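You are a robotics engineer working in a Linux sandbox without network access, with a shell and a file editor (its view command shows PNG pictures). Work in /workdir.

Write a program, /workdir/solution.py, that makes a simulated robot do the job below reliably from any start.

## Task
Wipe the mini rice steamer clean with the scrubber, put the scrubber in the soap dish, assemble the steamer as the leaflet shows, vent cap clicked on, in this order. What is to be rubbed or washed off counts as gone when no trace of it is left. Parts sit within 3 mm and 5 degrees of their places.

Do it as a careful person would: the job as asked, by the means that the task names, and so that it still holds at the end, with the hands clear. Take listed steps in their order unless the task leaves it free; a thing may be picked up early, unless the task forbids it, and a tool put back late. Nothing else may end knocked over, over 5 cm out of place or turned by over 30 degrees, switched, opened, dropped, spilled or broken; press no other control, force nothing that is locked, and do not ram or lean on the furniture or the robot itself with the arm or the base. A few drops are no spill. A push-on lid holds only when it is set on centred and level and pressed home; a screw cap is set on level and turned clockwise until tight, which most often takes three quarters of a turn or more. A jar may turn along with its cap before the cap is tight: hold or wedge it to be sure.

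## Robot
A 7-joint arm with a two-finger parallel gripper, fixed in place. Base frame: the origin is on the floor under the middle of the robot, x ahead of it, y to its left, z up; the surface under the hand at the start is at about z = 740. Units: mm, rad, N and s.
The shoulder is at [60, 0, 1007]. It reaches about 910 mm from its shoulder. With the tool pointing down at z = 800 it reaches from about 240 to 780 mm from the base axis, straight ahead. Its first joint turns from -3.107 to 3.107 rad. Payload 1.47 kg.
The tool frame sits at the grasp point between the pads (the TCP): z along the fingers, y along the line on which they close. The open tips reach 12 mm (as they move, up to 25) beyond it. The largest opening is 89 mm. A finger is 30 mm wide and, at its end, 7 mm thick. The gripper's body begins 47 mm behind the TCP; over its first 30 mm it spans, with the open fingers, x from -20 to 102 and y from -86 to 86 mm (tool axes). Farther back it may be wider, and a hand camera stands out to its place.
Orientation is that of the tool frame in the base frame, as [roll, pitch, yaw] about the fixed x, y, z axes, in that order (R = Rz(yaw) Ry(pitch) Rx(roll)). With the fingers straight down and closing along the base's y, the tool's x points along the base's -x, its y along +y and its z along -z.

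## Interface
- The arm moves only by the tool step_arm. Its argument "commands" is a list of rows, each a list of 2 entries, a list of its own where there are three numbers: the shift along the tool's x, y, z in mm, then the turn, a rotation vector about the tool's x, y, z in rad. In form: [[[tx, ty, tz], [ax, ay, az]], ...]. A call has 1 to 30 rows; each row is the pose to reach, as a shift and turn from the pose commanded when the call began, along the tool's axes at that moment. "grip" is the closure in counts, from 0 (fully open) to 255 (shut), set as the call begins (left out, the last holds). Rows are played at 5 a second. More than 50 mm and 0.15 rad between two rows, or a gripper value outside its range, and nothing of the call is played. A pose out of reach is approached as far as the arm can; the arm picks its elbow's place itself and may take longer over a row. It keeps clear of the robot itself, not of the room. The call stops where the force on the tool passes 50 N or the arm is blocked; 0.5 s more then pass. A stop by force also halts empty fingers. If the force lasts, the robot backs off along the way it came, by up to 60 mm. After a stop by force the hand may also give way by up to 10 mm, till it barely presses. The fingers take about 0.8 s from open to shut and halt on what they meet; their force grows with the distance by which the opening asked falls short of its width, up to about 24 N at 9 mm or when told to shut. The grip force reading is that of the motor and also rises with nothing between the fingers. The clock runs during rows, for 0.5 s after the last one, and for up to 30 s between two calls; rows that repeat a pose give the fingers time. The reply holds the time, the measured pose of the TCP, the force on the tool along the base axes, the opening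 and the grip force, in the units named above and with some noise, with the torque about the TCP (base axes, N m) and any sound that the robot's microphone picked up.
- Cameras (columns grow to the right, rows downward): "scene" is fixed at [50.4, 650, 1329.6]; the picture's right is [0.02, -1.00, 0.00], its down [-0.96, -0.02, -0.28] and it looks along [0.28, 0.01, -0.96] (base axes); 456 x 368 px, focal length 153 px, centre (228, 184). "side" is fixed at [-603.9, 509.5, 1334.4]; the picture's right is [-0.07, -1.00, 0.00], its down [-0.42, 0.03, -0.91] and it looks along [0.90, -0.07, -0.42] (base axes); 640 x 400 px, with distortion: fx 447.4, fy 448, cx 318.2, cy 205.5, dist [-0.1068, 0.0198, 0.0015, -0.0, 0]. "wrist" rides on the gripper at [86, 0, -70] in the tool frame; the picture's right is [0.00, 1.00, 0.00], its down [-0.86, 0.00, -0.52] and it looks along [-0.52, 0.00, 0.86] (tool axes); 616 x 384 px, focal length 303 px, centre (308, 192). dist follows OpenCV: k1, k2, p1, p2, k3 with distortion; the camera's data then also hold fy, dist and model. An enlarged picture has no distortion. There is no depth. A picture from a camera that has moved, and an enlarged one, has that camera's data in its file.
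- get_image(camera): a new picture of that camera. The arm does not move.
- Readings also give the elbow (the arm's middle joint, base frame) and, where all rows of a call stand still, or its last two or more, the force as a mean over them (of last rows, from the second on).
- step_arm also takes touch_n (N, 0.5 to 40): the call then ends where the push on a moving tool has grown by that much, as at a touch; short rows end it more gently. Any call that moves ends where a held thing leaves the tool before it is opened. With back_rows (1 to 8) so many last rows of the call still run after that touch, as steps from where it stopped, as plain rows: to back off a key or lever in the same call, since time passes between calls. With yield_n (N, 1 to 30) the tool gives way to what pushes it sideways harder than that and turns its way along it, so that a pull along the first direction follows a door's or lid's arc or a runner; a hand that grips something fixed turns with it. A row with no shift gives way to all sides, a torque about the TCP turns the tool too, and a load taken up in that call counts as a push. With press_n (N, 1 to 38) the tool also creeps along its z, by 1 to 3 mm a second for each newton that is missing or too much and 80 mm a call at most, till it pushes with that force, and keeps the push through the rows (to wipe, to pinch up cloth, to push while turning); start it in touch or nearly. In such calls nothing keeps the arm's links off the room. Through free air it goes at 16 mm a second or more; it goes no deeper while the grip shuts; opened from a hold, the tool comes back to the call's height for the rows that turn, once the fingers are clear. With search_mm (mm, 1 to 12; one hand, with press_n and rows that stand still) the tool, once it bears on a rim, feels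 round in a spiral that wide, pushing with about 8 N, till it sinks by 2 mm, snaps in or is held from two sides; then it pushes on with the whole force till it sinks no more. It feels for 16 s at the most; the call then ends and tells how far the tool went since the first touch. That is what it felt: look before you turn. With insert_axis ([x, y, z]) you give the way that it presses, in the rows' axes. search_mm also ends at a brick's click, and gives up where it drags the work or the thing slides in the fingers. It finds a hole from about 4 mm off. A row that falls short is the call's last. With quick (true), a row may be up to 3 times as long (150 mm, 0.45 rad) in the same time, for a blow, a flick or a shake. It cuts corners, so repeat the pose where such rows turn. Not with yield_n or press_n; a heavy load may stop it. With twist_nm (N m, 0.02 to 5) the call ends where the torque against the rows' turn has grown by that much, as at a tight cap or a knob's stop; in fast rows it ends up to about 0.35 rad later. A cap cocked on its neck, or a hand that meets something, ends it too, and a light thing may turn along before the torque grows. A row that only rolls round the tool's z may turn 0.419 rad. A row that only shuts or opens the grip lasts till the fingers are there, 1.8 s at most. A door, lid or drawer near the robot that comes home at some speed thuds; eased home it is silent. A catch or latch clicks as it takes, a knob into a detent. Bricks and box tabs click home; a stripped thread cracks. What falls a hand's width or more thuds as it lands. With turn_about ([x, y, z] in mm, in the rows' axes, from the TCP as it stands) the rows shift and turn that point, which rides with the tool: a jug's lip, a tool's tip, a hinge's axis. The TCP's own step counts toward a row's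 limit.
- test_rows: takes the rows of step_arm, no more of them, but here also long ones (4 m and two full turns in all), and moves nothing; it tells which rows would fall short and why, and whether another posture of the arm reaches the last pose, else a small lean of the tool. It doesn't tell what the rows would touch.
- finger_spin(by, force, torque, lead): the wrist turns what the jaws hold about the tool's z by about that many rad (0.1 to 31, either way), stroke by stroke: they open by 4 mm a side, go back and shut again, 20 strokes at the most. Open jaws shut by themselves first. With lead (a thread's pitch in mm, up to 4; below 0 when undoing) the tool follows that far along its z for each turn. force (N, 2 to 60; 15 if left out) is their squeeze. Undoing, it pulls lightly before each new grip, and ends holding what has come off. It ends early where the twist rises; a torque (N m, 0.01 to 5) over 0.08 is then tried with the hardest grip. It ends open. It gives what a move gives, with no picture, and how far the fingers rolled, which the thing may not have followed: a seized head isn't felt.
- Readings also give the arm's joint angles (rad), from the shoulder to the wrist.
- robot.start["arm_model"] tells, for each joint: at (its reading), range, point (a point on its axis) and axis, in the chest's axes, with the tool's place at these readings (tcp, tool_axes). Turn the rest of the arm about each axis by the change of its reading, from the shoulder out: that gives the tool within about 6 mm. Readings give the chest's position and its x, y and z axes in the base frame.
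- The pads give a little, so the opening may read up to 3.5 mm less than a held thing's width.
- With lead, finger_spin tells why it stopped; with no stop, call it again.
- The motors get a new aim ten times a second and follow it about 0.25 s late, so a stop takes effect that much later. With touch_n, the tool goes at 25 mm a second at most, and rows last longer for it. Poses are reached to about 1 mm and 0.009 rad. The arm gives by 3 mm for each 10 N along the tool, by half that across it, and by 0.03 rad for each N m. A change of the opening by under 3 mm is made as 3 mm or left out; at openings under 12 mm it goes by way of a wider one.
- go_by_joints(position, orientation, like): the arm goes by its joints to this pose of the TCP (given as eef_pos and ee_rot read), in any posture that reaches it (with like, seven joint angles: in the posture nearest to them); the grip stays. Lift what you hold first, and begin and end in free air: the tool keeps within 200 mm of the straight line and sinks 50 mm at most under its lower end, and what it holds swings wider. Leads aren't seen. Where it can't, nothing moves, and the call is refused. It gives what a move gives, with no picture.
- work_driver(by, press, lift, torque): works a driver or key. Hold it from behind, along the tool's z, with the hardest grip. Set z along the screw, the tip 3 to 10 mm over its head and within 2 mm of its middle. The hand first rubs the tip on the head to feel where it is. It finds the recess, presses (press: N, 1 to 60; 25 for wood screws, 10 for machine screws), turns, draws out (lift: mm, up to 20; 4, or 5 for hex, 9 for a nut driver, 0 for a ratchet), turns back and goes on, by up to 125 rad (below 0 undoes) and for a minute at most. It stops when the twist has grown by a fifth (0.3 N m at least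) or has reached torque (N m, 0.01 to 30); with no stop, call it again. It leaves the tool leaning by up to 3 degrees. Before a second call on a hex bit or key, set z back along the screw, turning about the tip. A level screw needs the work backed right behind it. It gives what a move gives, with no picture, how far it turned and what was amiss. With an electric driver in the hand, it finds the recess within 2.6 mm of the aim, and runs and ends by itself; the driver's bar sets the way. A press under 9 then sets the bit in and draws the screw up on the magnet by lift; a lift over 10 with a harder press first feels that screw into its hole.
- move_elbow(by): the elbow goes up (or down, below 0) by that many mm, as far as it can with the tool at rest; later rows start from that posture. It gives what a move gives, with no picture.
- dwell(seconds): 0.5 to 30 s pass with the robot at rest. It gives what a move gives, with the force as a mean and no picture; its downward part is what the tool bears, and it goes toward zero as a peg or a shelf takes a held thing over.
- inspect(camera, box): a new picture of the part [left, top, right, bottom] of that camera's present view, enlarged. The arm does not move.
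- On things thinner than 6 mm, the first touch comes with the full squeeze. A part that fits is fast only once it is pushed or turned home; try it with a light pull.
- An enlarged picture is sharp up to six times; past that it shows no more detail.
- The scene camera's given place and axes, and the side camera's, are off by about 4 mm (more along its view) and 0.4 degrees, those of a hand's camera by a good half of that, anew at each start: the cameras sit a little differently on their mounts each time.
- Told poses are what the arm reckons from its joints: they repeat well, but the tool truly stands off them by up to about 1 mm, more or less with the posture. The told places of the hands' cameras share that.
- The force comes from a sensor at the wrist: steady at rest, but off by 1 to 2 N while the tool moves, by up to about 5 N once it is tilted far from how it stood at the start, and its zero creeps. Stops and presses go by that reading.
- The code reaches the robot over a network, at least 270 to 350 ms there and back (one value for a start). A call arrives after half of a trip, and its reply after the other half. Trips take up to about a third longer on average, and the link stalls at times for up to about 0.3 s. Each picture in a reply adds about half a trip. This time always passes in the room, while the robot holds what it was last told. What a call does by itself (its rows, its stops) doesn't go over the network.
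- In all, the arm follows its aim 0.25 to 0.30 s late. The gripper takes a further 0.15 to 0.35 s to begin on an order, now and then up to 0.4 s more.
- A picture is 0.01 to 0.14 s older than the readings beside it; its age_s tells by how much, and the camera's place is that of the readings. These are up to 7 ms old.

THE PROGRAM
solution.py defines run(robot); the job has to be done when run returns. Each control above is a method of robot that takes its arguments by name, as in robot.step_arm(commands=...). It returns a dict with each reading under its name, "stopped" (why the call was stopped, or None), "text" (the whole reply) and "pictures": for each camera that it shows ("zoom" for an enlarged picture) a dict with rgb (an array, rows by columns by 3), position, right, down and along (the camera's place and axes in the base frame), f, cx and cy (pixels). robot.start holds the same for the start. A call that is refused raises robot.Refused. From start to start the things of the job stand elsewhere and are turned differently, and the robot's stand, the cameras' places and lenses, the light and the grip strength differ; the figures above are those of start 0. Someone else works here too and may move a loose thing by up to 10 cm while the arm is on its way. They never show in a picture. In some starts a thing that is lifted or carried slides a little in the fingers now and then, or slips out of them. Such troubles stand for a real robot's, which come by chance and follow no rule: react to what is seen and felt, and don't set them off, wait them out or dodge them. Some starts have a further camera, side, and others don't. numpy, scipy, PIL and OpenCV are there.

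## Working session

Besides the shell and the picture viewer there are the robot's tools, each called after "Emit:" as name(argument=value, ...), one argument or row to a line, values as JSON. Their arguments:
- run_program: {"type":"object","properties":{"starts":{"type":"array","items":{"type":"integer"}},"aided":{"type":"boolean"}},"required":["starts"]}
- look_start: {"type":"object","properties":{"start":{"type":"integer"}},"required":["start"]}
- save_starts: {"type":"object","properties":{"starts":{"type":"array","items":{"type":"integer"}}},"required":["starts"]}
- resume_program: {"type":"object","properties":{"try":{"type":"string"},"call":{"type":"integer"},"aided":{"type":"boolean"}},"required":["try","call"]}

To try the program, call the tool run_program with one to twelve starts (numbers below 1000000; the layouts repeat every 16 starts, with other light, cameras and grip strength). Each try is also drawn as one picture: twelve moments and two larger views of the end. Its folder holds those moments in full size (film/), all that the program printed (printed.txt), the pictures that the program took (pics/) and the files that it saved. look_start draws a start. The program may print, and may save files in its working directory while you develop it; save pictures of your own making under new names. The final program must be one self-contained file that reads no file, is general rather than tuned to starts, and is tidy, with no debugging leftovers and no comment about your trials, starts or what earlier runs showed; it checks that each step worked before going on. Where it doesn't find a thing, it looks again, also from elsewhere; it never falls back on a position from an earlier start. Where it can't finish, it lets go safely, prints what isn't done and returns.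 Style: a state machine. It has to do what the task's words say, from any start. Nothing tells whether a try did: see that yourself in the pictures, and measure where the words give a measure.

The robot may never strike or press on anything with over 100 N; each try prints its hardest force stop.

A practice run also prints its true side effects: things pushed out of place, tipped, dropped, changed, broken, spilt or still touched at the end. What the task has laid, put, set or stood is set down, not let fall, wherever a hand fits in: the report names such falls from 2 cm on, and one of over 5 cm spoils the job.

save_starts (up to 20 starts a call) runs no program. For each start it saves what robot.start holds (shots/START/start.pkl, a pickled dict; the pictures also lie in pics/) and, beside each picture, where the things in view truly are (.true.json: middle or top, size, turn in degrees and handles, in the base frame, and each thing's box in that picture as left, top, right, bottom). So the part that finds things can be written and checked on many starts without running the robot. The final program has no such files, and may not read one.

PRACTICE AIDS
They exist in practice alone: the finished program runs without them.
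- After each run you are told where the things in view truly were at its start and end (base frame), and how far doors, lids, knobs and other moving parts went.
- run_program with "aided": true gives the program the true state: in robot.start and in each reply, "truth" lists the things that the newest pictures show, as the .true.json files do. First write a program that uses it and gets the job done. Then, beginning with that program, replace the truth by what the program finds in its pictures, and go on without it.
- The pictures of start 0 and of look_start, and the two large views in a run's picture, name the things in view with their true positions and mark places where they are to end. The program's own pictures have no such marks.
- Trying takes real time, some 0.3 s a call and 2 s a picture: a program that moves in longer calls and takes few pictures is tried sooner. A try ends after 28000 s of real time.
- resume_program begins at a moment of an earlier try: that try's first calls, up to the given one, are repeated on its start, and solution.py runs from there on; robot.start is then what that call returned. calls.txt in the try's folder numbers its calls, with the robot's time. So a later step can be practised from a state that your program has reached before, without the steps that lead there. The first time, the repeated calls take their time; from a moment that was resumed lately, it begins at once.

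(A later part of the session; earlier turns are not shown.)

```bash
cd /workdir; sed -n 1232,1828p solution.py | head -c 29900
```

```text
        return part, tool, []


# ---------------------------------------------------------------------------------------
# The job, as a state machine
# ---------------------------------------------------------------------------------------

class State(enum.Enum):
    """Each state is carried out by the Job's method of that name, which gives the next one."""
    SURVEY = 'survey'
    CHOOSE = 'choose'
    SEARCH = 'search'
    RELOCATE = 'relocate'
    PICK = 'pick'
    WIPE = 'wipe'
    SET_DOWN = 'set_down'
    PLACE = 'place'
    PUSH = 'push'
    CHECK = 'check'
    STRAIGHTEN = 'straighten'
    RECOVER = 'recover'
    GIVE_UP = 'give_up'
    DONE = 'done'


SHAPES = [STEAMER, LID, POT, BASKET, RING, DISH, SCRUBBER, PADDLE, HOLDER, CUP, CAP, VALVE]
STRAIGHT_DOWN = 0.54  # the lean of the hand at which its camera looks straight down
MOST_SETBACKS = 16    # for each part
COLLISION = 9         # counts as so many setbacks
# What is tried, one after another, for a part that does not go into its place
NUDGES = [(0, 0, 0), (0, 0, 0), (1.5, 0, 0), (-1.5, 0, 0), (0, 1.5, 0), (0, -1.5, 0)]


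def tray_points(picture, chain, z):
    """The middle between the two trays and the middle of each, as a fixed camera shows them."""
    view = View(picture, camera_pose(picture))
    grid = np.meshgrid(np.arange(-150, 900, 8), np.arange(-900, 900, 8), [z])
    points = np.stack(grid, axis=-1).reshape(-1, 3)
    reach = np.linalg.norm((points - chain.shoulder)[:, :2], axis=1)
    points = points[view.shows(points) & (reach > 200) & (reach < 900)]
    red, _, blue = view.sample(view.project(points)[0][None])[0].T
    points = points[blue > 1.5 * red + 5]
    if len(points) < 200:
        return [chain.shoulder * [1, 1, 0] + 500 * level(azimuth) + UP * z for azimuth in (0.4, 1.1, -0.3)]
    axes = np.linalg.svd(points - points.mean(axis=0), full_matrices=False)[2]
    points = points @ axes.T
    side = points[:, 0] > np.percentile(points[:, 0], (2, 98)).mean()
    ends = [np.percentile(tray, (3, 97), axis=0).mean(axis=0) @ axes
            for tray in (points[side], points[~side])]
    return [(ends[0] + ends[1]) / 2, *ends]


def stains(view, plate):
    """The points of the plate, in its own frame, that are redder than the metal."""
    grid = np.stack(np.meshgrid(*[np.arange(-60, 61.0)] * 2, [0]), axis=-1)[:, :, 0]
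    radii = np.linalg.norm(grid, axis=2, keepdims=True)
    points = apply(plate, grid * np.minimum(1, (PLATE_RADIUS - 3) / np.maximum(radii, 1)))
    rgb = cv2.blur(view.sample(view.project(points)[0]), (3, 3))
    redness = np.log((rgb[..., 0] + 5) / (rgb[..., 2] + 5))
    stained = (redness > np.median(redness) + 0.2) | (redness > median_filter(redness, 21) + 0.04)
    stained &= radii[..., 0] < PLATE_RADIUS - 3
    stained &= rgb[..., 0] > 0.93 * median_filter(rgb[..., 0], 9)  # not the dark groove in the plate
    return grid[stained][view.shows(points[stained], 5)]


def strokes(spots):
    """A path for the scrubber over spots of the plate. It goes to and fro along y, the way
    in which the pads hold it most firmly, and advances slowly along x."""
    middle = (spots.max(axis=0) + spots.min(axis=0)) / 2
    half_x, half_y, _ = np.maximum(np.ptp(spots, axis=0) / 2 - [10, 5, 0], [2, 13, 0])
    share = np.linspace(0, 1, 30 * max(3, int(half_x * half_y / 200)))
    path = middle + np.c_[half_x * (2 * share - 1),
                          half_y * np.sin(share * len(share) * 9 / half_y), 0 * share]
    return path * np.minimum(1, 38 / np.maximum(np.linalg.norm(path, axis=1, keepdims=True), 1))


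class Job:
    def __init__(self, robot):
        self.robot, self.arm = robot, Arm(robot)
        self.camera, self.world = Camera(robot, self.arm), World(self.arm.chain)
        self.trays = tray_points(robot.start['pictures']['scene'], self.arm.chain, self.world.table_z)
        self.part = None         # the part that is being dealt with
        self.held = None         # its pose in the tool's frame, while it is in the hand
        self.taken = None        # the same, as it was at first
        self.origin = None       # its pose before it was picked up
        self.pauses = []         # the free places for a change of grip, where it needs one
        self.last_seen = {}      # where the things that have gone missing were
        self.in_doubt = None     # the steamer or the dish, where it may have been moved
        self.straightenings = 8  # that are left for a leaning part
        self.stain = None        # the points of the plate that were dirty at first
        self.rounds = 0          # of rubbing
        self.clean = False
        self.setbacks = 0        # with this part
        self.misses = 0          # of its place

    def run(self):
        state = State.SURVEY
        while state is not State.DONE:
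            try:
                state = getattr(self, state.value)()
            except (Trouble, self.robot.Refused) as trouble:
                print(f'{state.value} ({self.part.shape.name if self.part else "start"}): {trouble}')
                self.setbacks += COLLISION if self.arm.has_collided() else 1
                state = State.RECOVER
            if state is not State.DONE and self.setbacks > MOST_SETBACKS:
                state = State.GIVE_UP

    # ----- getting about

    def way_up(self, tool):
        """Poses from a given one to one from which the hand and its load pass over everything.
        While they rise, they draw in toward the robot only as far as the reach demands."""
        chain, points, lifted = self.arm.chain, hand(round(self.arm.gap)).points, backed
        if self.held is not None:
            points, lifted = np.vstack([points, apply(self.held, self.part.shape.points)]), raised
        height = self.world.top() + 35 - apply(tool, points)[:, 2].min()
        way, count = [tool], int(np.ceil(height / 20))
        for _ in range(count):
            way.append(chain.drawn_in(lifted(way[-1], height / count), 0.02, 40))
        end = way[-1][:3, 3]
        perch = shifted(way[-1], level(chain.azimuth(end)) * min(0, 620 - chain.radius(end)))
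        perch = chain.drawn_in(perch, 0.15, 300)
        return way + line(way[-1], perch, 30) * bool(distance(way[-1], perch) > 3)

    def rise(self):
        way = self.way_up(self.arm.tool)
        if distance(way[0], way[-1]) > 5:
            self.arm.follow(way[1:])

    def go_to(self, tool):
        if np.linalg.norm((tool - self.arm.tool)[:2, 3]) > 30 or angle_between(tool, self.arm.tool) > 0.25:
            self.rise()
            *way, perch = self.way_up(tool)
            self.arm.swing_to(perch)
            if way:
                self.arm.follow(line(self.arm.tool, way.pop(), 35) + way[::-1])
        if distance(self.arm.tool, tool) > 2 or angle_between(tool, self.arm.tool) > 0.01:
            self.arm.move(tool)

    def go_look(self, point, away, ways):
        """Points the camera at a point in the first of the ways (yaw, lean) that is in reach."""
        for turn, lean in ways:
            tool = self.camera.aim(point, away, self.arm.chain.azimuth(point) + turn, lean)
            if self.arm.chain.posture(tool, 0.08) is not None:
                self.go_to(tool)
                return True
        return False

    # ----- finding things

    def look_for(self, shapes, points, tipped=False):
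        """Looks down on one point after another till the shapes have been found."""
        for point in points:
            missing = [shape for shape in shapes if shape not in self.world.poses]
            if missing and self.go_look(point, 420, [(0, STRAIGHT_DOWN), (0, 0.27), (0, 0)]):
                view = self.camera.wide(self.world.others(), balance=True)
                for shape in missing:
                    self.spot(shape, view, tipped)
        return all(shape in self.world.poses for shape in shapes)

    def spot(self, shape, view, tipped):
        """Notes the pose of a shape if it is in the view. In doubt, an enlarged picture decides."""
        z = self.world.table_z + 2 * (shape is not STEAMER)
        errors = (0,) if self.camera.calibrated else (0, 8, -8, 16, -16)  # of the camera's height
        fits = [found for error in errors for found in detect(shape, view, z + error, tipped)
                if found.good(0.9) or self.world.clearance(shape, found.pose) > -4]
        if fits:
            found = max(fits, key=lambda found: found.share)
            if not found.good(0.7):
                found = fit_resting(shape, found.pose, self.picture_of(shape, found.pose, 15), 6)
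            if found.good(0.7):
                too_high = found.pose[2, 3] - z if shape is DISH else 0  # it is never on a tray
                self.world.poses[shape] = raised(found.pose, -too_high)
                view.screens.append((shape, self.world.poses[shape]))

    def lookouts(self, attempt):
        """Points all over the table. Those of each further attempt lie a little aside."""
        outward = level(self.arm.chain.azimuth(self.trays[0]))
        aside = 50 * level(2.4 * attempt) * bool(attempt)
        return [point + outward * by + aside for by in (0, -130, 130) for point in self.trays]

    def calibrate(self):
        """Looks at the steamer from several sides, to place both it and the camera."""
        guess, views = self.world.poses.pop(STEAMER), []
        for way in (-1.57, STRAIGHT_DOWN), (-1.75, 0), (1.75, 0), (0, STRAIGHT_DOWN):
            if self.go_look(apply(guess, UP * DECK_Z), 230, [way]):
                views.append(self.camera.wide())
        if len(views) > 2:
            guess = fit_resting(STEAMER, guess, views[-1], 8).pose
            found = self.camera.calibrate(STEAMER, guess, views)
            if found.good(0.8):
                self.world.poses[STEAMER], self.world.table_z = found.pose, found.pose[2, 3]
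                return
        raise Trouble('the steamer does not show clearly')

    def lose(self, shape, why):
        self.last_seen[shape] = apply(self.world.poses.pop(shape), shape.middle)
        raise Trouble(f'the {shape.name} {why}')

    def find_tipped(self, guess, view):
        """Ends a step whose part is not as it was thought to be: it stands askew, or is gone."""
        shape = self.part.shape
        lowest, table_z = apply(guess, shape.points)[:, 2].min(), self.world.table_z
        found = fit_tipped(shape, guess, view, lowest if lowest > table_z + 20 else table_z + 2, 16)
        if not found.good(0.8) or np.linalg.norm(tipping(found.pose)) < 0.03:
            self.lose(shape, 'is no longer where it was')
        self.world.poses[shape] = found.pose
        raise Trouble('it stands askew')

    def give_back(self, why):
        self.pauses = [(0, self.origin)]
        raise Trouble(why)

    def picture_of(self, shape, where, margin):
        screens = self.world.others(shape)
        if self.held is not None and shape is not self.part.shape:
            screens.append((self.part.shape, self.arm.tool @ self.held))
        return self.camera.close_up(apply(where, shape.points), margin, screens)

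    def measure_held(self):
        """Finds how the part sits in the fingers now, and tells how far it has slid."""
        self.arm.rest()
        if not self.grips():
            raise Trouble('it has slipped out of the fingers')
        part, tool = self.part, self.arm.tool
        pinch = np.array([0, 0, fingertip(self.arm.gap) - part.depth])
        guess, pads = tool @ self.held, tool @ pose(pinch)
        view = self.picture_of(part.shape, guess, 15 + 100 * part.sag)
        found = None
        for reach, pitches in (14, [0]), (24, np.arange(-5, 6) * 0.06):
            guesses = [pads @ pose(turn=(sag, pitch, 0)) @ inverse(pads) @ guess
                       for sag in np.arange(-part.sag, part.sag + 0.01, 0.05) for pitch in pitches]
            guesses = [guess] + scan(part.shape, guesses, view, reach, tool[:3, [0, 2]].T)[:3]
            other = best_fit(part.shape, guesses, view, (4, 0.5, 4, part.sag / 2 + 0.015, 0.03, 0.015), pads)
            if found is None or other.good(found.share + 0.12, 15):
                found = other
            if found.good(0.8, 15):
                break
        if not found.good(0.5, 15):
            self.give_back('it does not show clearly in the hand')
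        self.held = inverse(tool) @ found.pose
        if (apply(self.held @ inverse(self.taken), pinch) - pinch)[2] > 13:
            self.give_back('it has slid too far')
        slid = apply(found.pose, part.shape.points) - apply(guess, part.shape.points)
        return np.linalg.norm(slid, axis=1).max()

    def measure_base(self, shape, spread):
        """Finds again the thing that is to take the part."""
        guess = self.world.poses[shape]
        found = fit(shape, guess, [self.picture_of(shape, guess, 10)],
                    (spread, spread, 0.4, 0, 0, spread / 100 if shape.symmetry else 0), 2 * spread)
        if found.good(0.5):
            self.world.update(shape, found.pose)
        elif found.count > 15 and found.share < 0.35:
            self.in_doubt = root_of(shape)
            raise Trouble(f'the {shape.name} is no longer where it was')

    # ----- handling

    def grips(self):
        return abs(self.arm.gap - self.part.width) < 6

    def lower(self, goal, force):
        """Lowers the held part till it touches; tells how far over the goal that is."""
        self.arm.slide(raised(goal, -6) @ inverse(self.held), 3, touch_n=force)
        if not self.grips():
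            raise Trouble('it has slipped out of the fingers')
        return (self.arm.tool @ self.held - goal)[2, 3]

    def let_go(self):
        arm, part = self.arm, self.part
        self.world.poses[part.shape] = arm.tool @ self.held
        dip = abs(arm.tool[2, 1]) * part.spare / 2  # of the lower finger as it opens
        if part.drop and dip > 2:
            arm.move(raised(arm.tool, dip))
        self.held = None
        arm.set_gap(part.width + part.spare)

    def carry_on(self):
        """The state that comes next for the part in the hand."""
        if self.pauses or self.in_doubt:
            return State.SET_DOWN
        return State.WIPE if self.part.shape is SCRUBBER and not self.clean else State.PLACE

    def nearest_seat(self):
        part, world = self.part, self.world
        return min((world.poses[part.base] @ seat for seat in world.seats(part)),
                   key=lambda seat: angle_between(seat, world.poses[part.shape]))

    # ----- the states

    def survey(self):
        """Finds the steamer, calibrates the camera on it, and finds the other things."""
        points = self.lookouts(self.setbacks)
        if not self.look_for([STEAMER], points):
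            raise Trouble('the steamer is not to be seen')
        self.calibrate()
        self.look_for(SHAPES, points)
        self.world.note_area()
        return State.CHOOSE

    def choose(self):
        """Turns to the first part that is not in its place yet."""
        to_do = [part for part in PARTS if part not in self.world.placed]
        if not to_do:
            self.rise()
            print('The steamer is clean and assembled.')
            return State.DONE
        if self.part is None or self.part.shape is not to_do[0].shape:
            self.setbacks = self.misses = 0
        self.part = to_do[0]
        if self.part.shape not in self.world.poses or self.part.base not in self.world.poses:
            return State.SEARCH
        return State.RELOCATE if self.in_doubt else State.PICK

    def search(self):
        """Looks for a missing thing where it was last seen, and then all over the table."""
        wanted = [shape for shape in (self.part.shape, self.part.base) if shape not in self.world.poses]
        points = [self.last_seen[shape] for shape in wanted if shape in self.last_seen]
        points += self.lookouts(self.setbacks + 1)
        self.arm.set_gap(Arm.OPEN)
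        if not self.look_for(wanted, points, tipped=self.setbacks > 1):
            raise Trouble('not to be seen')
        return State.CHOOSE

    def relocate(self):
        """Finds the steamer, with all that sits on it, or the dish near where it was."""
        root = self.in_doubt
        whole, guess = self.world.assembly(root), self.world.poses[root]
        self.arm.set_gap(Arm.OPEN)
        for way in (0, STRAIGHT_DOWN), (-1.2, 0.27), (1.2, 0.27), (0, 0):
            if self.go_look(apply(guess, UP * whole.height), 330, [way]):
                view = self.camera.wide()
                fits = [fit_resting(whole, where, view, 16) for where in scan(
                    whole, [turned(whole, guess, UP * yaw) for yaw in (0, 0.4, -0.4)], view, 110)]
                found = max(fits, key=lambda found: found.share)
                on_table = raised(found.pose, (guess - found.pose)[2, 3])
                found = fit(whole, on_table, [view], (2, 2, 0, 0, 0, 0.02), 2)
                if found.good(0.7):
                    self.world.update(root, found.pose)
                    self.in_doubt = None
                    return State.CHOOSE
        raise Trouble(f'the {root.name} is not to be seen')

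    def pick(self):
        """Measures the part twice on the way down, takes it, and sees that it is held."""
        self.part, tool, self.pauses = self.world.plan(self.part)
        part, arm, world = self.part, self.arm, self.world
        shape, where = part.shape, world.poses[part.shape]
        if tool is None:
            self.lose(shape, 'cannot be taken where it is')
        grasp = inverse(where) @ tool
        fingertips_z = apply(tool, hand(round(part.opening)).points)[:, 2].min()
        over = apply(where, shape.points)[:, 2].max() + 12 - fingertips_z

        arm.set_gap(part.opening)
        self.go_to(backed(tool, 100))
        far = self.picture_of(shape, where, 20)
        tips, turns = min(np.linalg.norm(tipping(where)), 0.03), bool(shape.symmetry)
        spread = (6, 6, 2.5, tips, tips, 0.1 * turns)
        first = right_way_round(shape, fit(shape, where, [far], spread, 6), far, spread)
        if not first.good(0.6):
            self.find_tipped(where, far)
        if angle_between(where, first.pose) > PI / 2:
            world.poses[shape] = first.pose
            raise Trouble('it stands the other way round')
        arm.move(backed(first.pose @ grasp, over))
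        near = self.picture_of(shape, first.pose, 10)
        spread = (2, 2, 1.5, tips, tips, 0.03 * turns)
        second = fit(shape, first.pose, [near], spread, 3)
        if not second.good(0.55):
            self.find_tipped(first.pose, near)
        if distance(first.pose, second.pose) < 3:
            second = fit(shape, second.pose, [far, near], spread, 1.5)
        world.poses[shape] = where = second.pose
        on_table = apply(where, shape.points)[:, 2].min() < world.table_z + 12
        if on_table:
            self.origin = where
            if tilt_of(where) < 0.02:
                world.vacated[shape] = where[:3, 3]

        tool = where @ grasp
        arm.align(backed(tool, over))
        if not arm.slide(tool, 4, touch_n=5):
            if distance(arm.tool, tool) > 3:
                world.shunned.append(tool)
                self.lose(shape, 'is in the way of the fingers')
            arm.move(backed(arm.tool, 1.5))
        arm.set_gap(0)
        if not self.grips():
            world.shunned.append(tool)
            self.lose(shape, 'is not between the fingers')
        if part.clicks and not on_table and arm.has_clicked():  # it has gone home after all
            arm.set_gap(part.opening)
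            world.placed.append(part)
            return State.CHOOSE
        self.held = self.taken = inverse(arm.tool) @ world.poses.pop(shape)
        arm.move(raised(arm.tool, 30), 10)
        self.measure_held()
        self.rise()
        return self.carry_on()

    def wipe(self):
        """One look at the plate, and one round of rubbing unless it has come clean."""
        steamer = self.world.poses[STEAMER]
        yaw = self.arm.chain.azimuth(steamer[:3, 3])
        plate = upright(apply(steamer, UP * PLATE_Z), yaw)
        self.go_to(tool_pose(apply(plate, (-85, 80, 310)), yaw, lean_toward(yaw, 0.18)))
        self.measure_base(STEAMER, 2.5)
        plate[:3, 3] = apply(self.world.poses[STEAMER], UP * PLATE_Z)
        spots = stains(self.camera.close_up(apply(plate, circle(PLATE_RADIUS, 0)), 8,
                                            [(SCRUBBER, self.arm.tool @ self.held)]), plate)
        if self.rounds >= 2 and len(spots) < 4:
            self.clean = True
            return self.carry_on()
        if self.rounds >= 4 + self.setbacks:
            raise Trouble('the stain does not come off')
        if self.stain is None:
            self.stain = spots if len(spots) > 50 else circle(PLATE_RADIUS, 0)
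        path = strokes(np.vstack([self.stain, spots]))

        def hand_at(point):
            tool = tool_pose((0, 0, 0), yaw)
            tool = pose(turn=swing((tool @ self.held)[:3, 2], UP)) @ tool
            return shifted(tool, apply(plate, point) - (tool @ self.held)[:3, 3])

        self.go_to(raised(hand_at(path[0]), 100))
        self.measure_held()
        self.arm.move(raised(hand_at(path[0]), 100))
        self.arm.slide(raised(hand_at(path[0]), 12), 5, touch_n=6)
        if abs(self.lower(hand_at(path[0]) @ self.held, 3)) > 10:
            raise Trouble('it does not reach the plate')
        for first in range(0, len(path), 30):
            height = (self.arm.tool - hand_at(path[0]))[2, 3]
            if not self.arm.play([raised(hand_at(point), height) for point in path[first:first + 30]],
                                 press_n=6):
                raise Trouble('it is caught on something')
        self.rounds += 1
        self.arm.move(raised(self.arm.tool, 25), 10)
        return State.WIPE

    def set_down(self):
        """Sets the part down on the table, to take it again in another way or later."""
        cost, goal = self.world.best_pause(self.part, self.held, self.pauses)
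        if cost == np.inf:
            goal = self.origin
        self.go_to(raised(goal, 50) @ inverse(self.held))
        leeway = 35
        with contextlib.suppress(Trouble):  # where it does not show, the touch alone has to do
            self.measure_held()
            leeway = 12
        if self.lower(goal, 3) > leeway:
            raise Trouble('something is in the way')
        self.let_go()
        self.world.poses[self.part.shape] = goal
        self.setbacks += 1
        return State.CHOOSE

    def place(self):
        """Lines the part up over its place, lowers it by touch, and lets go once it is in."""
        part, arm, world = self.part, self.arm, self.world
        cost, seat = world.best_seat(part, self.held)
        if cost == np.inf:
            self.give_back('its place is out of reach with this grip')

        def over_seat(height):
            return raised(world.poses[part.base] @ seat, height) @ inverse(self.held)

        hover = part.hover
        while hover > part.entry + 10 and arm.chain.posture(over_seat(hover), 0.04) is None:
            hover -= 4
        self.go_to(over_seat(hover))
        self.measure_base(part.base, 2.5)
        self.measure_held()
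        for _ in range(3):
            arm.move(over_seat(part.entry + 6), 10)
            if self.measure_held() < 2.5:
                break
        self.measure_base(part.base, 0.7)
        aside = apply(upright((0, 0, 0), lean_and_yaw(arm.tool)[1]), NUDGES[self.misses % len(NUDGES)])
        aside -= part.creep * (world.poses[part.base] @ seat)[:3, 1]
        aside[:2] += part.centre * (world.poses[STEAMER] - world.poses[part.base])[:2, 3]
        arm.align(shifted(over_seat(part.entry + 6), aside))
        arm.sounds.clear()
        goal = shifted(world.poses[part.base] @ seat, aside)
        short = self.lower(goal, 4)
        if short < -3.5:  # it has been pushed up between the pads
            self.measure_held()
            short = (arm.tool @ self.held - goal)[2, 3]
            if short > 2:
                short = self.lower(goal, 4)
        if not -4.5 < short < part.drop + 4:
            self.misses += 1
            self.in_doubt = None if self.misses % 4 else root_of(part.base)
            raise Trouble('it does not go into its place')
        self.let_go()
        return State.PUSH if part.clicks else State.STRAIGHTEN if part.leans else State.CHECK

    def push(self):
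        """Presses on the part with shut fingers, ever harder, till it is heard to snap home."""
        part, arm = self.part, self.arm
        top = apply(self.world.poses[part.shape], UP * part.shape.height)
        tool = tool_pose(top + UP * fingertip(0), lean_and_yaw(arm.tool)[1])
        arm.move(raised(arm.tool, 28))
        arm.set_gap(12)
        for force in (12, 20, 28, 36):
            arm.move(raised(tool, 8))
            arm.align(raised(tool, 8))
            arm.slide(raised(tool, -5), 2, touch_n=3)
            arm.play([arm.tool] * 8, press_n=force)
            arm.move(raised(tool, 30))  # it may snap only as the push eases
            if arm.has_clicked():
                self.world.placed.append(part)
                return State.CHOOSE
        raise Trouble('it does not click')

    def check(self):
        """Sees whether the part that was let go sits in its place."""
        part, world, shape, seat = self.part, self.world, self.part.shape, self.nearest_seat()
        leans = (0, 0.035, -0.035, 0.07, -0.07) if part.leans else (0,)
        guesses = [seat @ pose(turn=(0, lean, 0)) for lean in leans]
        spread = (2, 2, 2, 0.03, 0.03, 0.03 * bool(shape.symmetry))
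        self.arm.move(backed(self.arm.tool, 55))
        found = best_fit(shape, guesses, self.picture_of(shape, seat, 15), spread)
        for turn in 0, 1.2, -1.2:
            if not found.good() and self.go_look(apply(seat, shape.middle), 270, [(turn, 0.27), (turn, 0)]):
                found = best_fit(shape, guesses, self.picture_of(shape, seat, 15), spread)
        if not found.good():
            self.lose(shape, 'is not to be seen in its place')
        away = apply(found.pose, shape.middle) - apply(seat, shape.middle)
        aside = np.linalg.norm(away[:2])
        world.poses[shape] = found.pose
        if part.leans and 1.8 < aside < 8 and self.straightenings > 0:
            return State.STRAIGHTEN
        if aside > part.play or abs(away[2]) > 3 or angle_between(seat, found.pose) > 0.085:
            raise Trouble('it does not sit right')
        world.poses[shape] = shifted(seat, away)
        world.placed.append(part)
        return State.CHOOSE

    def straighten(self):
        """Shuts the pads on the flat sides of a part that leans in its place."""
        arm, shape, seat, gap = self.arm, self.part.shape, self.nearest_seat(), 40
        top = apply(seat, UP * (shape.height - 10))
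        tools = [tool_pose(top, yaw_of(seat) + side * PI / 2) for side in (1, -1)]
        cost, tool = cheapest([(self.world.cost(tool, gap, 50, shape), tool) for tool in tools])
        self.straightenings = self.straightenings - 1 if cost < np.inf else 0
        if cost == np.inf:
            return State.CHECK
        self.go_to(raised(tool, 50))
        arm.set_gap(gap)
        if not arm.slide(tool, 4, touch_n=4):
            raise Trouble('it is in the way of the fingers')
        arm.rest()
        arm.align(tool)
        arm.set_gap(0)
        arm.set_gap(arm.gap + 3.3)  # it comes to rest while it cannot yet tip
        arm.set_gap(gap)
        return State.CHECK

    def recover(self):
        """Goes on with a part that is still held; otherwise frees the hand and starts the step anew."""
        arm, part, world = self.arm, self.part, self.world
        arm.rest()
        if self.held is not None and self.grips():
            return self.carry_on()
        lost, self.held = self.held, None
        if part is not None:
            arm.set_gap(max(arm.gap, part.width + part.spare))
        if lost is not None:
            where = arm.tool @ lost
            self.last_seen[part.shape] = np.r_[where[:2, 3], world.table_z]
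            to_seat = (world.poses[part.base] @ part.seat - where)[:3, 3]
            if np.linalg.norm(to_seat[:2]) < 15 and self.carry_on() is State.PLACE:  # it may be in place
                world.poses[part.shape] = raised(where, to_seat[2])
                if not part.clicks:
                    return State.CHECK
        self.rise()
        return State.SURVEY if world.area is None else State.CHOOSE

    def give_up(self):
        """Puts back what is in the hand, and draws the hand clear."""
        with contextlib.suppress(Trouble, self.robot.Refused):
            if self.held is not None and self.grips():
                self.go_to(raised(self.origin, 100) @ inverse(self.held))
                self.lower(raised(self.origin, -10), 3)
        with contextlib.suppress(Trouble, self.robot.Refused):
            self.arm.set_gap(self.arm.gap + 12)
            self.held = None
            self.rise()
        left = [f'placing the {part.shape.name}' for part in PARTS if part not in self.world.placed]
        print('Not done:', ', '.join(['wiping the steamer'] * (not self.clean) + left))
        return State.DONE


def run(robot):
    Job(robot).run()
```

```bash
cd /workdir; sed -n 990,1232p solution.py; sed -n 1745,1828p solution.py
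```

```text
# ---------------------------------------------------------------------------------------
# The parts: where the pads take each one, and where it goes
# ---------------------------------------------------------------------------------------

@dataclasses.dataclass(eq=False)
class Part:
    shape: Shape
    base: Shape          # the thing that takes it
    seat: np.ndarray     # its place in that thing's frame
    entry: float         # from how high over its place it can touch something
    pinch: tuple         # the point that the pads close on, along the part's y
    width: float         # the part's width there
    depth: float         # how far the pads reach below that point
    most_pitch: float = 0.5
    rolls: tuple = (0,)  # leans of the hand about the pads' level line that the part allows
    moves: tuple = (0,)  # how far along its z the pads may be moved from that point
    spare: float = 12.0  # how much wider than the part the fingers open to let it go
    drop: float = 0.0    # how far over its place the fingers meet something
    play: float = 3.0    # how far from its place it may end
    clicks: bool = False
    sag: float = 0.0     # by how much it may tip when it is held by its rim
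    creep: float = 0.0   # how far it shifts along its y as the fingers open
    leans: bool = False  # its place leaves it room to lean along its x
    centre: float = 0.0  # the share of its base's offset from the steamer's axis that it makes up for
    across: float = 0.0  # its width along its x, if it can be taken that way out of a tight spot
    turn: float = 0.0    # of the line on which the pads close, from the part's y

    @property
    def opening(self):
        return self.width + self.spare + 8

    @property
    def hover(self):
        """The height over its place at which it is clear however it hangs."""
        return self.entry + 25 + 100 * self.sag

    def variants(self):
        """The part as it is taken to its place, and as it can be taken otherwise."""
        return [self] + [dataclasses.replace(self, width=self.across, turn=PI / 2)] * bool(self.across)


# The pot is taken with the hand leaning, so that one finger props its wall under the flange.
PARTS = [
    Part(SCRUBBER, DISH, pose((0, 0, 4)), 10, (0, 0, 111), 23.6, 17, most_pitch=0.35, drop=2, play=9),
    Part(POT, STEAMER, pose((0, 0, PLATE_Z)), 81, (0, 68.5, 85.2), 10.5, 16, most_pitch=0, rolls=(0.4,),
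         spare=18, drop=9, sag=0.3, creep=0.8),
    Part(BASKET, POT, pose((0, 0, 54.5)), 32, (0, 0, 25), 15.8, 9, centre=0.5),
    Part(RING, STEAMER, pose((0, 0, DECK_Z + 0.5)), 15, (0, 80.2, 12.5), 10.5, 4, most_pitch=0.2,
         drop=5, sag=0.1),
    Part(LID, STEAMER, pose((0, 0, 130.5)), 13, (0, HANDLE_Y, 56.5), 13.6, 12,
         rolls=(0, 0.2, -0.2, 0.38, -0.38), sag=0.1),
    Part(VALVE, LID, pose((*SOCKET, 29.7)), 12, (0, 0, 16.5), 18.4, 8, drop=3),
    Part(CAP, LID, pose((*SOCKET, 30)), 21, (0, 0, 18), 37.8, 9, clicks=True),
    Part(CUP, STEAMER, pose((107.9, 0, 59.2)), 20, (0, 0, 38), 51.6, 9, across=25.4),
    Part(HOLDER, STEAMER, pose((-106.4, 0, 55.5)), 41, (-4.2, 0, 45), 59.6, 10),
    Part(PADDLE, HOLDER, pose((-4.3, 0, 4)), 51, (0, 0, 95), 17.5, 4.5, most_pitch=1.0,
         moves=(0, 48), leans=True)]


def root_of(base):
    """The thing on the table that a part's base is, or sits on."""
    return DISH if base is DISH else STEAMER


def grasp_pose(point, yaw, pitch, roll, depth, gap):
    """The tool's pose with the pads about a point, and their lowest corner depth below it."""
    side, slant = (1 if pitch >= 0 else -1), max(abs(pitch), 1e-6)
    middle = (min(depth / np.tan(slant), 30 * np.cos(slant)) - depth * np.tan(slant)) / 2
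    return (tool_pose(point, yaw) @ pose(turn=(roll, 0, 0))
            @ pose((-side * middle, 0, depth), (0, pitch, 0)) @ pose((side * 15, 0, -fingertip(gap))))


def lean_of(tool):
    return np.arccos(np.clip(-tool[2, 2], -1, 1))


def cheapest(options):
    return min(options, key=lambda option: option[0], default=(np.inf, None))


class World:
    """Where the things are, and which poses of the hand that leaves free."""

    def __init__(self, chain):
        self.chain, self.table_z = chain, 740.0
        self.poses = {}      # of the shapes that have been found and are not in the hand
        self.placed = []     # the parts that are in their places
        self.vacated = {}    # for each shape, the flat place where it has stood
        self.shunned = []    # poses of the tool at which a grasp has failed
        self.area = None     # round the robot and the things; walls may stand beyond it

    def note_area(self):
        points = np.vstack([self.chain.shoulder + circle(150, 0)]
                           + [apply(where, shape.points) for shape, where in self.poses.items()])
        self.area = Solid(points * [1, 1, 0], points * [1, 1, 0] + UP * 3000)

    def others(self, *shapes):
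        return [(shape, where) for shape, where in self.poses.items() if shape not in shapes]

    def update(self, shape, where):
        """Notes a new pose; what sits on the thing goes with it."""
        for part in self.placed:
            if part.base is shape:
                self.update(part.shape, where @ inverse(self.poses[shape]) @ self.poses[part.shape])
        self.poses[shape] = where

    def assembly(self, root):
        """One shape for a thing and the parts that sit on it."""
        solids, rims = list(root.solids), list(root.rims)
        for part in self.placed:
            if root_of(part.base) is root:
                where = inverse(self.poses[root]) @ self.poses[part.shape]
                solids += [Solid(apply(where, solid.points), outlined=solid.outlined, opaque=solid.opaque)
                           for solid in part.shape.solids]
                rims += [Rim(apply(where, rim.points), rim.bright)
                         for rim in part.shape.rims if rim.window is None]
        return Shape(root.name, solids, rims, symmetry=root.symmetry, shade=root.shade)

    def top(self):
        return max([self.table_z + 150] + [apply(where, shape.points)[:, 2].max()
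                                           for shape, where in self.poses.items()])

    def clearance(self, mover, at, *ignored):
        """The least distance from a shape at a pose to the other things, up to 30 mm."""
        least, local = 30.0, inverse(at)
        low, high = mover.points.min(axis=0) - least, mover.points.max(axis=0) + least
        for shape, where in self.others(*ignored):
            points = apply(local @ where, shape.skin)
            points = points[((points > low) & (points < high)).all(axis=1)]
            if len(points):
                least = min(least, *[solid.distances(points).min() for solid in mover.solids])
        return least

    def forearm_room(self, joints):
        """The least distance from the forearm to the table and the things."""
        points = np.vstack([apply(where, shape.skin[::4]) for shape, where in self.poses.items()])
        return min(min(np.linalg.norm(points - centre, axis=1).min(), centre[2] - self.table_z) - radius
                   for centre, radius in self.chain.forearm(joints))

    def cost(self, tool, gap, lift, *ignored):
        """How awkward it is to come down by lift to a pose. Infinite where it can't be done."""
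        gripper = hand(round(gap))
        points = apply(tool, gripper.points)
        beyond = self.area.distances(points).max()
        if lean_of(tool) > 1.0 or beyond > 150 or points[:, 2].min() < self.table_z + 0.5:
            return np.inf
        high = self.chain.posture(raised(tool, lift), 0.04)
        low = high if high is None else self.chain.posture(tool, 0.04)
        if low is None:
            return np.inf
        room = min(self.clearance(gripper, backed(tool, by), *ignored) for by in (0, 20, 45))
        arm_room = self.forearm_room(low)
        if room < 1 or arm_room < 15:
            return np.inf
        return (4 * lean_of(tool) ** 2 + 0.05 * low[6] ** 2
                + 3 * max(0, 1 - room / 15) ** 2 + 3 * max(0, 1 - arm_room / 70) ** 2
                + 2 * sum(distance(tool, T) < 15 and angle_between(tool, T) < 0.3 for T in self.shunned)
                + 5 * max(0, 0.9 - high[3]) + 4 * max(0, 0.3 - low[5]) + max(0, beyond / 50 - 1) ** 2)

    def grasps(self, part, where):
        """The tool's poses that would take the part at that pose, the most upright first."""
        found, tip = [], pose(turn=tipping(where))
        where = inverse(tip) @ where
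        turns = np.arange(24) * PI / 12 if part.shape.symmetry == 0 else [part.turn]
        for turn, move in itertools.product(turns, part.moves):
            frame = where @ upright(UP * move, turn)
            point = apply(frame, part.pinch)
            depth = min(part.depth, point[2] - apply(where, part.shape.points)[:, 2].min() - 1)
            for side in (1, -1) if part.shape.symmetry or part.pinch[1] else (1,):
                yaw = heading(frame[:3, 1]) + side * PI / 2
                found += [(move / 20, tip @ grasp_pose(point, yaw, pitch, side * roll, depth, part.width))
                          for pitch in (0, 0.17, -0.17, 0.33, -0.33, 0.47, 0.7, 0.85, 0.98)
                          for roll in part.rolls if abs(pitch) <= part.most_pitch]
        return sorted(found, key=lambda grasp: grasp[0] + 4 * lean_of(grasp[1]) ** 2)

    def seats(self, part):
        """The poses of the part in its place, in the frame of its base."""
        count = part.shape.symmetry or 24
        return [part.seat @ upright((0, 0, 0), 2 * PI * k / count) for k in range(count)]

    def best_seat(self, part, held):
        """(cost, seat) for a part that has the pose held in the tool's frame."""
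        options = []
        for seat in self.seats(part):
            goal = self.poses[part.base] @ seat
            tool = raised(goal, part.drop + 4) @ inverse(held)
            cost = self.cost(tool, part.width + 10, part.entry + 8 - part.drop, part.shape)
            outward = (goal - self.poses[STEAMER])[:3, 3] * [1, 1, 0]
            if np.linalg.norm(outward) > 80 and outward @ tool[:3, 0] < 0:
                cost += 2  # the camera would be over the lid, and not see the place
            options.append((cost, seat))
        return cheapest(options)

    def best_grasp(self, part, where, then):
        """(cost, tool's pose) to take the part, with the cost of what then is done with it."""
        best, later = (np.inf, None), {}
        for extra, tool in self.grasps(part, where):
            if extra + 4 * lean_of(tool) ** 2 >= best[0]:
                break
            held = inverse(tool) @ where
            key = tuple(held[:3, 2 if part.shape.symmetry == 0 else 0:].round(2).flat)
            cost = extra + later.get(key, 0)
            if cost < best[0]:
                cost += self.cost(tool, part.opening, 100, part.shape)
            if cost < best[0] and key not in later:
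                later[key] = then(part, held)[0]
                cost += later[key]
            best = cheapest([best, (cost, tool)])
        return best

    def pauses(self, part):
        """(cost, pose) for free places from which the part could be taken to its own."""
        shape, options = part.shape, []
        foot = np.linalg.norm(apply(shape.rest, shape.points)[:, :2], axis=1).max()
        for other, point in self.vacated.items():
            for yaw in np.arange(12) * PI / 6 if other.radius > 0.88 * foot else []:
                where = upright(point, yaw) @ shape.rest
                if self.clearance(shape, where, shape) > 15:
                    options.append((self.best_grasp(part, where, self.best_seat)[0], where))
        return sorted(options, key=lambda option: option[0])

    def best_pause(self, part, held, pauses):
        """(cost, pose) of the best of those places for a part that is held in that way."""
        best = (np.inf, None)
        for cost, where in pauses:
            if cost < best[0]:
                cost += self.cost(raised(where, 6) @ inverse(held), part.opening, 60, part.shape)
                best = cheapest([best, (cost, where)])
        return best

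    def plan(self, part):
        """The grip and the tool's pose to take the part, and the places to set it down for a
        change of grip where its own is hard to reach without one."""
        where = self.poses[part.shape]
        cost, tool = self.best_grasp(part, where, self.best_seat)
        pauses = [option for option in self.pauses(part) if option[0] < cost - 2] if cost > 8 else []
        for grip in part.variants() if pauses else []:
            _, other = self.best_grasp(grip, where, functools.partial(self.best_pause, pauses=pauses))
            if other is not None:
                return grip, other, pauses
        return part, tool, []
                return State.CHOOSE
        raise Trouble('it does not click')

    def check(self):
        """Sees whether the part that was let go sits in its place."""
        part, world, shape, seat = self.part, self.world, self.part.shape, self.nearest_seat()
        leans = (0, 0.035, -0.035, 0.07, -0.07) if part.leans else (0,)
        guesses = [seat @ pose(turn=(0, lean, 0)) for lean in leans]
        spread = (2, 2, 2, 0.03, 0.03, 0.03 * bool(shape.symmetry))
        self.arm.move(backed(self.arm.tool, 55))
        found = best_fit(shape, guesses, self.picture_of(shape, seat, 15), spread)
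        for turn in 0, 1.2, -1.2:
            if not found.good() and self.go_look(apply(seat, shape.middle), 270, [(turn, 0.27), (turn, 0)]):
                found = best_fit(shape, guesses, self.picture_of(shape, seat, 15), spread)
        if not found.good():
            self.lose(shape, 'is not to be seen in its place')
        away = apply(found.pose, shape.middle) - apply(seat, shape.middle)
        aside = np.linalg.norm(away[:2])
        world.poses[shape] = found.pose
        if part.leans and 1.8 < aside < 8 and self.straightenings > 0:
            return State.STRAIGHTEN
        if aside > part.play or abs(away[2]) > 3 or angle_between(seat, found.pose) > 0.085:
            raise Trouble('it does not sit right')
        world.poses[shape] = shifted(seat, away)
        world.placed.append(part)
        return State.CHOOSE

    def straighten(self):
        """Shuts the pads on the flat sides of a part that leans in its place."""
        arm, shape, seat, gap = self.arm, self.part.shape, self.nearest_seat(), 40
        top = apply(seat, UP * (shape.height - 10))
        tools = [tool_pose(top, yaw_of(seat) + side * PI / 2) for side in (1, -1)]
        cost, tool = cheapest([(self.world.cost(tool, gap, 50, shape), tool) for tool in tools])
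        self.straightenings = self.straightenings - 1 if cost < np.inf else 0
        if cost == np.inf:
            return State.CHECK
        self.go_to(raised(tool, 50))
        arm.set_gap(gap)
        if not arm.slide(tool, 4, touch_n=4):
            raise Trouble('it is in the way of the fingers')
        arm.rest()
        arm.align(tool)
        arm.set_gap(0)
        arm.set_gap(arm.gap + 3.3)  # it comes to rest while it cannot yet tip
        arm.set_gap(gap)
        return State.CHECK

    def recover(self):
        """Goes on with a part that is still held; otherwise frees the hand and starts the step anew."""
        arm, part, world = self.arm, self.part, self.world
        arm.rest()
        if self.held is not None and self.grips():
            return self.carry_on()
        lost, self.held = self.held, None
        if part is not None:
            arm.set_gap(max(arm.gap, part.width + part.spare))
        if lost is not None:
            where = arm.tool @ lost
            self.last_seen[part.shape] = np.r_[where[:2, 3], world.table_z]
            to_seat = (world.poses[part.base] @ part.seat - where)[:3, 3]
            if np.linalg.norm(to_seat[:2]) < 15 and self.carry_on() is State.PLACE:  # it may be in place
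                world.poses[part.shape] = raised(where, to_seat[2])
                if not part.clicks:
                    return State.CHECK
        self.rise()
        return State.SURVEY if world.area is None else State.CHOOSE

    def give_up(self):
        """Puts back what is in the hand, and draws the hand clear."""
        with contextlib.suppress(Trouble, self.robot.Refused):
            if self.held is not None and self.grips():
                self.go_to(raised(self.origin, 100) @ inverse(self.held))
                self.lower(raised(self.origin, -10), 3)
        with contextlib.suppress(Trouble, self.robot.Refused):
            self.arm.set_gap(self.arm.gap + 12)
            self.held = None
            self.rise()
        left = [f'placing the {part.shape.name}' for part in PARTS if part not in self.world.placed]
        print('Not done:', ', '.join(['wiping the steamer'] * (not self.clean) + left))
        return State.DONE


def run(robot):
    Job(robot).run()
```

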